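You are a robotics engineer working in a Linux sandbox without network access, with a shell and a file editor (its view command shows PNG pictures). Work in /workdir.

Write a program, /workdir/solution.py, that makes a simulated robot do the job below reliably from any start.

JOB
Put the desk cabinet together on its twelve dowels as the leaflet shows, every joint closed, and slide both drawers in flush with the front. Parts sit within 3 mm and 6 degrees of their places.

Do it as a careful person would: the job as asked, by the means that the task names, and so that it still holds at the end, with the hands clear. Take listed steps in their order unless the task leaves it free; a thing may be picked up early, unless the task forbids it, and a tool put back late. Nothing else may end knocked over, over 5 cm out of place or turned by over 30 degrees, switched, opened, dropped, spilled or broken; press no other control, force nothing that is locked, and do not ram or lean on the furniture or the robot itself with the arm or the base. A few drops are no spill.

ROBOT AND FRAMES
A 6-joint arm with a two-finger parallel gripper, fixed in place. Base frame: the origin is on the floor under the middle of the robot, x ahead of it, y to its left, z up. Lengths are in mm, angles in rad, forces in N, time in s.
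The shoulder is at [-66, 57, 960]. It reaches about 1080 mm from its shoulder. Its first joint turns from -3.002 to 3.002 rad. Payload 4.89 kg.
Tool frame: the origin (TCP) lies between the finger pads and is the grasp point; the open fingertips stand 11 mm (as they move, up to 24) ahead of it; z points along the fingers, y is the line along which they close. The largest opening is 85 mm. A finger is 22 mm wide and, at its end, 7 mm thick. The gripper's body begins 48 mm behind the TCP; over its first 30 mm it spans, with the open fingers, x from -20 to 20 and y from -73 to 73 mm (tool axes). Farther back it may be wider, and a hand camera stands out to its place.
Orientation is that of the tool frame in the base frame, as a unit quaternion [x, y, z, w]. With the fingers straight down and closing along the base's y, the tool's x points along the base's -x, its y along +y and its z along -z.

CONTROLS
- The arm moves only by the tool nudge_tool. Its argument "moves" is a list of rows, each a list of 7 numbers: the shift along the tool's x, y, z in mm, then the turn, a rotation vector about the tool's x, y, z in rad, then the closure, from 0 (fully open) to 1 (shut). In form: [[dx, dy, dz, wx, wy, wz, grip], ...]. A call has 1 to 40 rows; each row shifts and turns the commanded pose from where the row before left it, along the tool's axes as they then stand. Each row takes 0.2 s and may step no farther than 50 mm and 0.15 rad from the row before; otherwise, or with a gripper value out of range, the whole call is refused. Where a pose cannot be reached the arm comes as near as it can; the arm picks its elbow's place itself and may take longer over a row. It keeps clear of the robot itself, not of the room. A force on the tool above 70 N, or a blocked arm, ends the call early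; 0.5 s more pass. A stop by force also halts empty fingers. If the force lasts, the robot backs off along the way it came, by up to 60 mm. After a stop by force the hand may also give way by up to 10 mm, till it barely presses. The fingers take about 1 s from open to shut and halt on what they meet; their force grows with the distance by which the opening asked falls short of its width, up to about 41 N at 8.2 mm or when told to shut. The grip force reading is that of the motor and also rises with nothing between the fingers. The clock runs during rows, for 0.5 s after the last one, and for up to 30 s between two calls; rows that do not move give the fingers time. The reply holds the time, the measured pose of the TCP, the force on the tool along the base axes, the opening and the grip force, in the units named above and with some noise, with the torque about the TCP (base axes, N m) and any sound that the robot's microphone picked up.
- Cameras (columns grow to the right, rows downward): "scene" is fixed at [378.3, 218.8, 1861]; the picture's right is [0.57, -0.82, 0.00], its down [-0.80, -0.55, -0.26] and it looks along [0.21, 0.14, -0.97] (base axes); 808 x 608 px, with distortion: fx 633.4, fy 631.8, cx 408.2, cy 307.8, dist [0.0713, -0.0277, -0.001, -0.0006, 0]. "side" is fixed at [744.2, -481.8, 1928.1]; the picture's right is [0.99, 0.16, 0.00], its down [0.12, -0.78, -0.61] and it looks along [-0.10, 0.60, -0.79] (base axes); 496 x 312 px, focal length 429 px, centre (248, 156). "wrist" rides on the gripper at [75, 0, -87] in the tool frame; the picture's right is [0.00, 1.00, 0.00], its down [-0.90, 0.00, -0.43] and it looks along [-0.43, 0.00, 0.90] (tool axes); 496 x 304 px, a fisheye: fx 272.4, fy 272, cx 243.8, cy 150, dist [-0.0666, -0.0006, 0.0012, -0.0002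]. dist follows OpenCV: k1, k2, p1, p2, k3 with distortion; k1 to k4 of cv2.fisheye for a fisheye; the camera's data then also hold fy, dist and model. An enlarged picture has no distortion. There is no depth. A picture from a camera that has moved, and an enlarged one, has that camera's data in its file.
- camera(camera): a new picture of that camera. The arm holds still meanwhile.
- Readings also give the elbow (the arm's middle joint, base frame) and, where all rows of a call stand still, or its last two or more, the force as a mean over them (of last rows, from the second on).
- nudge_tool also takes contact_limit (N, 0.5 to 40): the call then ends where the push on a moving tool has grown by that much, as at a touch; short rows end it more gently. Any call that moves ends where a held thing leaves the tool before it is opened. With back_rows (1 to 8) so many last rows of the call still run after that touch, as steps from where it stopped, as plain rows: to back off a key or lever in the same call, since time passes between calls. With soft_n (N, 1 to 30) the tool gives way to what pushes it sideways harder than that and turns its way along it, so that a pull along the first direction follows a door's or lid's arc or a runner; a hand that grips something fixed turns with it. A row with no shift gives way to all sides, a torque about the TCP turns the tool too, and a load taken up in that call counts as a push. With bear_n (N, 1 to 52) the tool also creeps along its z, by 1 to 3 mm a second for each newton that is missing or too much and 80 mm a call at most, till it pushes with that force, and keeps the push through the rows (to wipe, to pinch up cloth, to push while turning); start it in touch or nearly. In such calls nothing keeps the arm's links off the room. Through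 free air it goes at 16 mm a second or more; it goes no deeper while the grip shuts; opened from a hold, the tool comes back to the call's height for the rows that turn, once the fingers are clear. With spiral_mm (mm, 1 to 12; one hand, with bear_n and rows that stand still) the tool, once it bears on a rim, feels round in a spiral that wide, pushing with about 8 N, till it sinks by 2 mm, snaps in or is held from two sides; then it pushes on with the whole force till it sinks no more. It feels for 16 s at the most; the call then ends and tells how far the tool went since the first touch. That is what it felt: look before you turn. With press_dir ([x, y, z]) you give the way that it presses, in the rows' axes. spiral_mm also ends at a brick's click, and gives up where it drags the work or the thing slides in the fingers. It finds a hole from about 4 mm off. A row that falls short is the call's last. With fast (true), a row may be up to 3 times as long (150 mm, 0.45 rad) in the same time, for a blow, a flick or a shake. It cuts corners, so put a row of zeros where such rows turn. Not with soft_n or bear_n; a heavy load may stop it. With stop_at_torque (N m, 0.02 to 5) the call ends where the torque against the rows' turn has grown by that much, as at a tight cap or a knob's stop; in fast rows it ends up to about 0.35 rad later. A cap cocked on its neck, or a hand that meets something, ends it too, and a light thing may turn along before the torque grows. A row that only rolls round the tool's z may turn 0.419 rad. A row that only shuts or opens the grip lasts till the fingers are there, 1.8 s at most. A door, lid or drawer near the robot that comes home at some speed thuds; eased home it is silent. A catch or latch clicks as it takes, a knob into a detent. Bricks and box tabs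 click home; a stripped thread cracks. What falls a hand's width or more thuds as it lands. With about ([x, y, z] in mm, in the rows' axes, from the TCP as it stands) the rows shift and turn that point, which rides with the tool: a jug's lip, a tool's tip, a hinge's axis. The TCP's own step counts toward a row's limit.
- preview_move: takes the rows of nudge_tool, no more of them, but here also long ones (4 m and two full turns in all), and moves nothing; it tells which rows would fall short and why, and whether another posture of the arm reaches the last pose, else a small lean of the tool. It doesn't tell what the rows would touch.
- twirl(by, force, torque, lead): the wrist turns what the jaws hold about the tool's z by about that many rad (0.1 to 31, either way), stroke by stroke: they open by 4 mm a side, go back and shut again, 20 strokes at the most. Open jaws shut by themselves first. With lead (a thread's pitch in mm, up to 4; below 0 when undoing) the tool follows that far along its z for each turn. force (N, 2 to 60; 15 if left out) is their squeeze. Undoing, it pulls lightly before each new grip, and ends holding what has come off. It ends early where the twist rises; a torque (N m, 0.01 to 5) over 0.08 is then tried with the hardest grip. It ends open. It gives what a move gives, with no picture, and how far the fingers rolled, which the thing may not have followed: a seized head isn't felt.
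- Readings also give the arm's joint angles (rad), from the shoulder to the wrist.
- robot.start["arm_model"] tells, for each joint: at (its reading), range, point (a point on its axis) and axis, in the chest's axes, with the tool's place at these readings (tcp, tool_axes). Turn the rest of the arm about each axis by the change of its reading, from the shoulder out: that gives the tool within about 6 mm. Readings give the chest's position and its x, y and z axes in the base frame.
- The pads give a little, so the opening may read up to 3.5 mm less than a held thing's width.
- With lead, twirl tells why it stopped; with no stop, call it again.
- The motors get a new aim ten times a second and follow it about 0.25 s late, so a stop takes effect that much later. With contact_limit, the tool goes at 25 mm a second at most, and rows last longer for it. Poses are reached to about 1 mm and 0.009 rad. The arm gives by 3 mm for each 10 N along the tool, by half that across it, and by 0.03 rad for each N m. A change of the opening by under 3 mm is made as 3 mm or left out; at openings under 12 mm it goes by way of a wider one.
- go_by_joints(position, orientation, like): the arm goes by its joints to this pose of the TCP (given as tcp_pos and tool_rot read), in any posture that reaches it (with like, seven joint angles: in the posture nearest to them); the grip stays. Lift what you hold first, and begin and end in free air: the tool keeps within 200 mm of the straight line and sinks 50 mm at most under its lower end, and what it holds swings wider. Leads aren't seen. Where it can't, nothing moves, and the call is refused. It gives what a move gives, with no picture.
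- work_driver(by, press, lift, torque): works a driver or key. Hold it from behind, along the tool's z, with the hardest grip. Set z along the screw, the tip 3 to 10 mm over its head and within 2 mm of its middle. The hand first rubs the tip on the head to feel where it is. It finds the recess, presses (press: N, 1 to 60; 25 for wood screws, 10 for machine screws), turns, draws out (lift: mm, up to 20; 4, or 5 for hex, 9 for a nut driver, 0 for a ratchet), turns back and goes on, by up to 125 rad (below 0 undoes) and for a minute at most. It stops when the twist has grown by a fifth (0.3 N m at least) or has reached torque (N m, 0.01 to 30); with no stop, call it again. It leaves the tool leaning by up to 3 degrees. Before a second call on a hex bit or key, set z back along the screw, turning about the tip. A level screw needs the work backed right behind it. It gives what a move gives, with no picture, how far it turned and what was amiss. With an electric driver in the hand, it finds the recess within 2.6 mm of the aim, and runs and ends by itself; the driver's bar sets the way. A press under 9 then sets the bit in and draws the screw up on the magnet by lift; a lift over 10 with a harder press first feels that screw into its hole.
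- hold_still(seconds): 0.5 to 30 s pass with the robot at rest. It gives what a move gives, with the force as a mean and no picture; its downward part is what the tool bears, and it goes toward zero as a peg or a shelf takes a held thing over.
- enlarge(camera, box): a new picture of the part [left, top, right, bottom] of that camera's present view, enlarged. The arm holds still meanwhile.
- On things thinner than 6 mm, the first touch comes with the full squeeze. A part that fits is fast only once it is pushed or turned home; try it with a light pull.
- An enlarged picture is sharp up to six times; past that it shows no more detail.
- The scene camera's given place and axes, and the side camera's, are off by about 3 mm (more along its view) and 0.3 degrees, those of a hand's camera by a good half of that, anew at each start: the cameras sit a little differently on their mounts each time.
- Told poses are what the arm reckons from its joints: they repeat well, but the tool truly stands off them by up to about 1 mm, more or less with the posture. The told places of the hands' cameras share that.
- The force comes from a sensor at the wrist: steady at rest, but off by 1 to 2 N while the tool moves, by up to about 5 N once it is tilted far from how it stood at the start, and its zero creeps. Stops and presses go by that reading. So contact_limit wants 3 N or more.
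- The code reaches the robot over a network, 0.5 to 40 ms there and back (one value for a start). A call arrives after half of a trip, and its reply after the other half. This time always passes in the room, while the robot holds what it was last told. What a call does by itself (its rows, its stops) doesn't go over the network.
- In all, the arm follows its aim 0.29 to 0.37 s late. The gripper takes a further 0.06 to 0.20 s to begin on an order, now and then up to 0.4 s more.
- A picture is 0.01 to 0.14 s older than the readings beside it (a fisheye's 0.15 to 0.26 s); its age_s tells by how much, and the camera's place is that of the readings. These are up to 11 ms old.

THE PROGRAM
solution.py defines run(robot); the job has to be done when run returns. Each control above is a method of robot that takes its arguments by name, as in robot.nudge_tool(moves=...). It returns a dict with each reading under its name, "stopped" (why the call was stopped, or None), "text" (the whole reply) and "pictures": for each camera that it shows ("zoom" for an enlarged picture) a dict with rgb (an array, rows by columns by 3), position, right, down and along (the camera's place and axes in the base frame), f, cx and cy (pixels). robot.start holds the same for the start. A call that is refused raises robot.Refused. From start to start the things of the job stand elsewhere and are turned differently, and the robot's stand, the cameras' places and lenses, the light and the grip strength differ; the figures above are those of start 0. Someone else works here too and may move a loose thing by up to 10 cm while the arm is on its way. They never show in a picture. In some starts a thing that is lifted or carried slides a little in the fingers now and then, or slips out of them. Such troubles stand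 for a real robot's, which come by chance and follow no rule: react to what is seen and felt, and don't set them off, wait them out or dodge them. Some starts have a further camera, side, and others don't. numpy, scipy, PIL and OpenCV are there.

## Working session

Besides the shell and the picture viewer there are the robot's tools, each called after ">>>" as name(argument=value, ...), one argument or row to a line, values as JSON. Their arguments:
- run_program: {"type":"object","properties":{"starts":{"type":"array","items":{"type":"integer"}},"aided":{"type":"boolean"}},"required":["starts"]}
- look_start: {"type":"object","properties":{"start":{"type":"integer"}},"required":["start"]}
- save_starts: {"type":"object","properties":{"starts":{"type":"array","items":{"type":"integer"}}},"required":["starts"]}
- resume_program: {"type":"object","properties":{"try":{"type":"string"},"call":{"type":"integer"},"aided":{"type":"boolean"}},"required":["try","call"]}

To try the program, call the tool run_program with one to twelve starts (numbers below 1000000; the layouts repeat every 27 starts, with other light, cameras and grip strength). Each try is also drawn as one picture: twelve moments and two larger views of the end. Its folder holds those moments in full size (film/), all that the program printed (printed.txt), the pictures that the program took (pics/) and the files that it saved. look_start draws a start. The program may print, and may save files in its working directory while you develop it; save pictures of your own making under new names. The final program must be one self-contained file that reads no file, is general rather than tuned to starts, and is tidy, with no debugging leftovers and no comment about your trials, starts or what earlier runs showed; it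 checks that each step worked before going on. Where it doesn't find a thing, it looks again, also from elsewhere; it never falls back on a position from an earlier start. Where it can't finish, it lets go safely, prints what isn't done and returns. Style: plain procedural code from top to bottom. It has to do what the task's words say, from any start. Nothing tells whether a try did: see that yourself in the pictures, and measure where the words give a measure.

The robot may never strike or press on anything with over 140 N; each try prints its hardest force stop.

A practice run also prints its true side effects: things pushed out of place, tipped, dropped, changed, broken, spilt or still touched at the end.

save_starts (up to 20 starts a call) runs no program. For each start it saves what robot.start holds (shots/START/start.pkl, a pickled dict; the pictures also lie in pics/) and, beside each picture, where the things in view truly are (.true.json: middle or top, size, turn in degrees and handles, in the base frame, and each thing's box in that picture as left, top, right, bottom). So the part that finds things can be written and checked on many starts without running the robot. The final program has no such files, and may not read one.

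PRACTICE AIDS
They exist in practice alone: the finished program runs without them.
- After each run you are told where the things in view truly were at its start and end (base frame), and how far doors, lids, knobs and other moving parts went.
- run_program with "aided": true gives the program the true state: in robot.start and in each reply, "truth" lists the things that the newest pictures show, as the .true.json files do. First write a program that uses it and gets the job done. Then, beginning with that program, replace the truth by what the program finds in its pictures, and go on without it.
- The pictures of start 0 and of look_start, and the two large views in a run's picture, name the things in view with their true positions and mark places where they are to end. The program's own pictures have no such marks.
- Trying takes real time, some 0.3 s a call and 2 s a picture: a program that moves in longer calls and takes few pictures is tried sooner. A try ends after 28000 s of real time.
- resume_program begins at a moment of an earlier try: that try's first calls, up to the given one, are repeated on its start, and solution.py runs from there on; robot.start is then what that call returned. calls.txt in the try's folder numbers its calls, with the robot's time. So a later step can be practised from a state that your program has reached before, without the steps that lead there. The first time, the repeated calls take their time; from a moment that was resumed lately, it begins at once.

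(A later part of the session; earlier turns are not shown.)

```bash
                          for hold in tools_round(point, axis, width, pinch) for change, extra in changes]
    return S["grips"][key]


def strain(tools):
    """How awkward these tool poses are: a lean costs most, a camera on the side away from the robot a little."""
    lean = np.arccos(np.clip(-tools[..., 2, 2], -1, 1))
    cost = 3 * lean ** 2 + 0.15 * (1 + dot(tools[..., :3, 0], outward(tools[..., :3, 3])))
    return np.where((lean < 1.1) & reachable(tools, 4), cost, np.inf)


def room(shape, T, grip, way, taking, others):
    """How much room the hand has to take a thing from T or to leave it there; way moves it from there into free air."""
    tool = T @ grip["take" if taking else "hold"]
    path = [tool, tool @ shift(z=-STANDOFF / 2), tool @ shift(z=-STANDOFF)]
    if not reachable(np.array([tool, path[-1], way @ tool]), 4).all():
        return -1.0
    own = solids(shape, T)
    tests = [(tool, grip["width"] + 8, [] if taking and grip["nudged"] else own)]
    tests += [(P, grip["open"], own) for P in path] + [(way @ tool, grip["width"], [])]
    brush = LEAST_ROOM + 0.5 if grip["pinch"] and abs(T[2, 1]) > 0.9 else 0.0    # a pinch may brush what the thing lies on
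    least = 1e3
    for P, opening, itself in tests:
        least = min(least, hand_gap(raised(P, brush), opening, others))
        if least >= LEAST_ROOM:
            least = min(least, 2 * hand_gap(P, opening, itself))
        if least < LEAST_ROOM:
            break
    return least


def round_about(thing):
    return bodies([thing]) + desk_body()


def take_costs(thing, grips):
    """What it costs to take the thing with each grip. After trouble, chance mixes them, so that another grip gets its turn."""
    mix = np.random.default_rng(S["troubles"]).random(len(grips)) * min(1.0, 0.4 * max(0, S["troubles"] - 1))
    return np.array([grip["cost"] for grip in grips]) + strain(known(thing) @ np.array([grip["take"] for grip in grips])) + mix


def plan(thing, goals, way, grips=None):
    """The best grip with which the thing can be taken from where it is to one of the goals, or None."""
    grips = grips or grips_of(thing["shape"])
    shape, T, others = whole(thing), known(thing), round_about(thing)
    costs = take_costs(thing, grips)
    grips, costs = list(itertools.compress(grips, costs < np.inf)), costs[costs < np.inf]
    if not grips:
        return None
    costs = costs[:, None] + 1.5 * strain(np.array(goals)[None] @ np.array([grip["hold"] for grip in grips])[:, None])
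    best, lowest, rooms, left = None, np.inf, {}, 400
    for i, j in zip(*np.unravel_index(np.argsort(costs, axis=None), costs.shape)):
        if costs[i, j] >= lowest or left < 0:
            break
        if i not in rooms:
            rooms[i] = 7.0 if thing is held() else room(shape, T, grips[i], LIFT, True, others)
        if rooms[i] >= LEAST_ROOM:
            least = min(rooms[i], room(shape, goals[j], grips[i], way, False, others))
            left -= 30 if best else 1
            if least >= LEAST_ROOM and costs[i, j] + 0.12 * max(0, 7 - least) < lowest:
                best, lowest = dict(grips[i], room=least), costs[i, j] + 0.12 * max(0, 7 - least)
    return best


def grips_for(thing, rest, nudged):
    """The best few grips that have room where the thing is, and with which it can be turned to this rest."""
    if thing is held():
        return [dict(thing["grip"], hold=inv(thing["seat"]), take=inv(thing["seat"]))]
    grips = [grip for grip in grips_of(thing["shape"], nudged) if (rest @ grip["hold"])[2, 2] < -0.46]
    if not grips:
        return []
    costs = take_costs(thing, grips) + np.array([3 * math.acos(-min(1.0, max(-1.0, (rest @ grip["hold"])[2, 2]))) ** 2 for grip in grips])
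    shape, others = whole(thing), round_about(thing)
    fitting = (grips[k] for k in np.argsort(costs) if costs[k] < np.inf and room(shape, known(thing), grips[k], LIFT, True, others) >= LEAST_ROOM)
    return list(itertools.islice(fitting, 20))


# ---------------------------------------------------------------- choosing a place to set a thing down

def clearance_map(taken):
    """For each place of the desk's chart: how far it lies, seen from above, from the bodies and from the desk's edge."""
    chart = S["chart"]
    free = ~covered(chart, taken) & ndimage.binary_erosion(chart["desk"], iterations=6)
    return cv2.distanceTransform(free.astype(np.uint8), cv2.DIST_L2, 5) * chart["cell"]


def drawer_lane(bays=BAY_X):
    """The room in front of the cabinet that a drawer needs on its way in."""
    return dict(boxes=[((x - 48, -222, BASE_TOP + 2), (x + 48, FRONT_Y, 100)) for x in bays])


def free_spots(thing, rest):
    """Poses on the desk in which the thing, resting in this way, has room round it, the nearest first."""
    now = known(thing)
    clearance = clearance_map(bodies([thing]) + solids(drawer_lane(), known(named("base"))))
    box = corners(solids(whole(thing), rest))
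    footprint = surface([(box.min(0) * [1, 1, 0], box.max(0) * [1, 1, 0] + UP)], 20)[::2]
    places = np.array([(x, y, S["desk"]) for x in range(200, 1000, 20) for y in range(-500, 900, 20)])
    places = places[(distance(places) > 480) & (distance(places) < 880)]
    spots = []
    for turn in np.arange(-5, 7) * math.pi / 6:
        yaw = yaw_of(now @ inv(rest)) + turn
        least = read_off(S["chart"], clearance, places[:, None] + at(pose(yaw=yaw), footprint)).min(1)
        costs = np.linalg.norm(places - now[:3, 3], axis=1) + 30 * abs(turn) + 4 * np.maximum(0, 60 - least)
        spots += [(cost, p, yaw) for cost, p in zip(costs[least > 15], places[least > 15])]
    spots.sort(key=lambda spot: spot[0])
    return [pose(p, yaw) @ rest for _, p, yaw in spots[:10] + spots[10:1200:17]]


def stations(thing, rest):
    """Where the thing can be left in this rest, as (host, pose). A panel stands only in the rack."""
    if thing["shape"] is PANEL and abs(rest[2, 1]) < 0.5:
        rack = named("rack")
        slots = [p for p in RACK_SEATS if all(guest is thing or abs(guest["seat"][1, 3] - p[1]) > 10 for guest in guests(rack))]
        return [(rack, known(rack) @ pose(p) @ turn @ rest) for p in slots for turn in HALF_TURNS]
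    return [(None, T) for T in free_spots(thing, rest)]


def plan_move(thing, rests, will_do):
    """A grip, a host and a pose for leaving the thing in one of the rests, such that will_do() holds with it there; or None."""
    now = dict(thing)
    for nudged, rest in itertools.product((False, True), rests):
        grips = grips_for(thing, rest, nudged)
        for host, T in stations(thing, rest) if grips else []:
            grip = plan(thing, [T], LIFT, grips)
            thing.update(host=None, T=T)
            fine = grip and will_do()
            thing.update(now)
            if fine:
                return grip, host, T
    return None


# ---------------------------------------------------------------- taking and leaving things

HALF_TURNS = [np.eye(4), pose(yaw=math.pi)]


def pick(thing, grip, lift=25):
    """Looks at the thing from close by and takes it. Gives False if it lies so differently that the grip will not do."""
    dbg("pick", thing["name"], "lean %.0f" % math.degrees(math.pi - tilt_of(known(thing) @ grip["take"])), "room %.1f" % grip["room"], grip["hold"][:3, 3], "nudged" * grip["nudged"], "pinch" * grip["pinch"]) #dbg
    S["grip"] = grip["open"]
    travel(known(thing) @ grip["take"] @ shift(z=-STANDOFF))
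    view = look(named(thing["host"]) if thing["host"] else thing)
    if thing["host"] and not look_in_seat(thing, view, [0.5, 0.5, 0.2, 0.004, 0.004, 0.004] if thing["shape"] is DOWEL else PLAY, None):
        raise lose(thing, "is not in the " + thing["host"])
    tool = pose_of(thing) @ grip["take"]
    if np.linalg.norm((tool @ shift(z=-STANDOFF) - S["aim"])[:3, 3]) > 12:
        return False
    if room(whole(thing), pose_of(thing), grip, shift(z=lift), True, round_about(thing)) < 1:
        return False
    move([tool @ shift(z=-STANDOFF + 10), tool @ shift(z=-30)], 25)
    if touch(tool, 5, 5) and np.linalg.norm((S["tool"] - tool)[:3, 3]) > 3:
        raise lose(thing, "could not be reached, the fingers met something")
    set_grip(SHUT, 1)
    dbg("  gripped", S["opening"], S["force"]) #dbg
    if not max(0.6 * grip["width"], grip["width"] - 4) < S["opening"] < grip["width"] + (12 if grip["nudged"] else 2.5):
        why = "was not gripped, the fingers closed to %.1f mm" % S["opening"]
        set_grip(grip["open"])
        raise lose(thing, why)
    off = inv(tool) @ S["tool"]
    thing.update(host="hand", seat=inv(grip["hold"] @ step([off[0, 3], 0, off[2, 3], 0, turn_of(off)[1], 0])), grip=grip)
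    thing["stands on"] = None
    if lift:
        move([raised(tool, lift)], 9)
    return True


def tool_for(T):
    """The tool pose that puts the held thing at T."""
    return T @ inv(held()["seat"])


def let_go(host, T):
    """Opens the fingers and backs off; the thing that they held stays at T, in that host or on the desk."""
    thing = held()
    set_grip(thing["grip"]["open"], 1)
    thing.update(host=host and host["name"], T=T, seat=inv(host["T"]) @ T if host else None)
    move([S["aim"] @ shift(z=-32)], 16)


def best_goal(goals, way):
    """Which of the goals suits the held thing as it sits in the fingers, or None."""
    thing = held()
    grip = dict(thing["grip"], hold=inv(thing["seat"]))
    costs = strain(np.array(goals) @ grip["hold"])
    return next((k for k in np.argsort(costs) if costs[k] < np.inf and room(whole(thing), goals[k], grip, way, False, round_about(thing)) > 0), None)


def set_down(T):
    travel(tool_for(LIFT @ T))
    look_in_hand()
    move([tool_for(raised(T, 14))], 20)
    touch(tool_for(raised(T, -8)), 3.5, 2)
    let_go(None, T)


def lower_in(T, depth, force):
    """Lowers the held thing by that depth into its place at T, feeling for the way in. Gives what it still lacks."""
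    tool = tool_for(T)

    def lack():
        return S["tool"][2, 3] - tool[2, 3]

    for tries_left in (2, 1, 0):
        touch(raised(tool, -1.5), 5, 2.5)
        dbg("  lowered", round(lack(), 1), S["tool"][:2, 3] - tool[:2, 3]) #dbg
        if depth - 3 < lack() < depth - 1.2:
            press(10, tool[2, 3], 3)
        if not depth - 3 < lack() < depth + 2.5 or not tries_left:
            break
        move([S["aim"]], rest=3, bear_n=10, spiral_mm=3, press_dir=[float(v) for v in -S["aim"][2, :3]])
        tool = pose(np.r_[S["tool"][:2, 3], tool[2, 3]], R=tool[:3, :3])
        S["aim"] = raised(tool, lack())
    if 1 < lack() < depth - 3:
        press(force, tool[2, 3], 5)
    return lack()


def put_in(host, way_in, turns, depth, force, beside=(), aside=0):
    """Puts the held thing into its host and lets go. Tells whether it went in.

    way_in() gives the thing's poses in the host from free air to its seat; the last leg goes down, by depth into a hole or groove.
    The host and the parts beside the seat are looked at first, from aside if the thing hides them."""
    thing = held()

    def best_path():
        paths = [[known(host) @ seat @ turn for seat in way_in()] for turn in turns]
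        k = best_goal([path[-1] for path in paths], paths[0][0] @ inv(paths[0][-1]))
        return None if k is None else paths[k]

    for _ in range(3):
        path = best_path()
        if path is None:
            return False
        hover = tool_for(path[0])
        if aside:
            sides = [raised(hover, 45) @ shift(30, y, 0) for y in (-aside, aside)]
            hover = tool_at(within_reach(posture(min(sides, key=lambda T: distance(T[:3, 3])))))
        travel(hover)
        look_in_hand()
        view = look(host)
        for part in beside:
            look_in_seat(part, view)
        path = best_path()
        if path is None or np.linalg.norm(turn_of(inv(hover) @ tool_for(path[0]))) > 0.3:
            continue
        tools = [tool_for(T) for T in path[:-1]]
        move([pose(np.r_[tools[0][:2, 3], max(hover[2, 3], tools[0][2, 3])], R=tools[0][:3, :3]), tools[0]], 25)
        passed = tools[:1] + list(itertools.takewhile(lambda T: not touch(T, 4 if T is tools[1] else 10, 5), tools[1:]))
        if len(passed) == len(tools):
            lack = lower_in(path[-1], depth, force)
            if lack > 2:
                look_in_hand()
                lack = pose_of(thing)[2, 3] - path[-1][2, 3]
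            if lack < min(depth - 4, 12):
                let_go(host, raised(path[-1], max(0.0, lack)))
                return True
        dbg("  retreat", len(passed), len(tools)) #dbg
        for T in passed[::-1]:
            touch(T, 25, 5)
    return False


def straight_down(seat, depth):
    return [raised(seat, depth + 18), seat]


def move_thing(thing, will_do=None):
    """Leaves the thing where will_do() holds, or else in a handier rest or with more room. Tells whether there is a way to."""
    rests = rests_of(thing["shape"])
    rests = rests if thing is held() else rests[:rest_of(thing) + 1]
    found = (will_do and plan_move(thing, rests, will_do)) or plan_move(thing, rests, lambda: True)
    if not found:
        return False
    grip, host, T = found
    dbg("move", thing["name"], "from", pose_of(thing)[:3, 3], "to", T[:3, 3], T[2, :3], host and host["name"]) #dbg
    thing.setdefault("home", pose_of(thing))
    if thing is held() or pick(thing, grip):
        if host is None:
            set_down(T)
        else:
            seat = inv(host["T"]) @ T
            if not put_in(host, lambda: straight_down(seat, RACK_DEPTH), [np.eye(4)], RACK_DEPTH, 8):
                raise Trouble("the %s did not go into the %s" % (thing["name"], host["name"]))
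    return True


def clear_round(thing):
    """Moves a neighbour that keeps the hand from the thing. Tells whether there is one."""
    def within_grasp():
        return any(grips_for(thing, rest, False) for rest in rests_of(thing["shape"]))

    loose = [other for other in S["things"] if other is not thing and not other["host"] and other["T"] is not None and "holds" in other["shape"]]
    for other in sorted(loose, key=lambda other: np.linalg.norm((other["T"] - known(thing))[:2, 3]))[:3]:
        T, other["T"] = other["T"], None
        helps = within_grasp()
        other["T"] = T
        if helps and move_thing(other, within_grasp):
            return True
    return False


def take(thing, goals, way):
    """Picks the thing up with a grip that suits one of the goals. One that lies badly or out of reach is moved first."""
    def will_do():
        return plan(thing, goals, way)

    rack, surveyed = named("rack"), False
    for _ in range(9):
        if thing is held():
            if best_goal(goals, way) is not None:
                return
            grip = None
        else:
            grip = will_do()
        if grip:
            pick(thing, grip)
        elif not surveyed:
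            survey()
            surveyed = True
        elif thing["shape"] is PANEL and thing is not held() and distance(known(rack)[:3, 3]) > 850:
            if not move_thing(rack, lambda: distance(rack["T"][:3, 3]) < 800):
                break
        elif not move_thing(thing, will_do) and (thing is held() or not clear_round(thing)):
            break
    raise Trouble("no way was found to take the %s" % thing["name"])


def push_home(point, above, force):
    """Presses with shut fingers on what stands about that far above the point. Gives how far above the point it ends."""
    options = []
    for lean in (0, 0.1, 0.2, 0.3, 0.45):
        for yaw in [yaw_of(S["aim"]) + math.pi] * (lean == 0) + [bearing(point) + turn for turn in (0, -0.8, 0.8)]:
            tool = pointing_down(point, yaw, lean) @ shift(-11 if lean else 0, 0, -fingertip(0))
            if reachable(raised(tool, above + 20), 4):
                options.append(tool)
    tool = next((T for T in options if hand_gap(raised(T, above + 8), 0, bodies()) > 3), None)
    if tool is None:
        raise Trouble("the hand finds no room to press")
    high = raised(tool, above + 12)
    if np.linalg.norm((high - S["aim"])[:3, 3]) < 45 and np.linalg.norm(turn_of(inv(high) @ S["aim"])) < 0.3:
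        move([high], 20)
    else:
        travel(high, 0)
    if S["grip"] != SHUT:
        set_grip(SHUT)
    if touch(raised(tool, -4), 4, 2.5):
        dbg("  touch", round(S["tool"][2, 3] - tool[2, 3], 2)) #dbg
        press(force, tool[2, 3] - 0.2)
    left = S["tool"][2, 3] - tool[2, 3]
    dbg("  pressed", round(left, 2)) #dbg
    move([raised(tool, max(left, 0) + 12)], 15)
    return left
EOF
sed -i 's/^BASE_HOLE_DEPTH, UPRIGHT_HOLE_DEPTH, GROOVE_DEPTH = .*/BASE_HOLE_DEPTH, UPRIGHT_HOLE_DEPTH, GROOVE_DEPTH, RACK_DEPTH = 13.0, 20.0, 8.6, 15.6/' a_head.py
```

```text
(no output)
```

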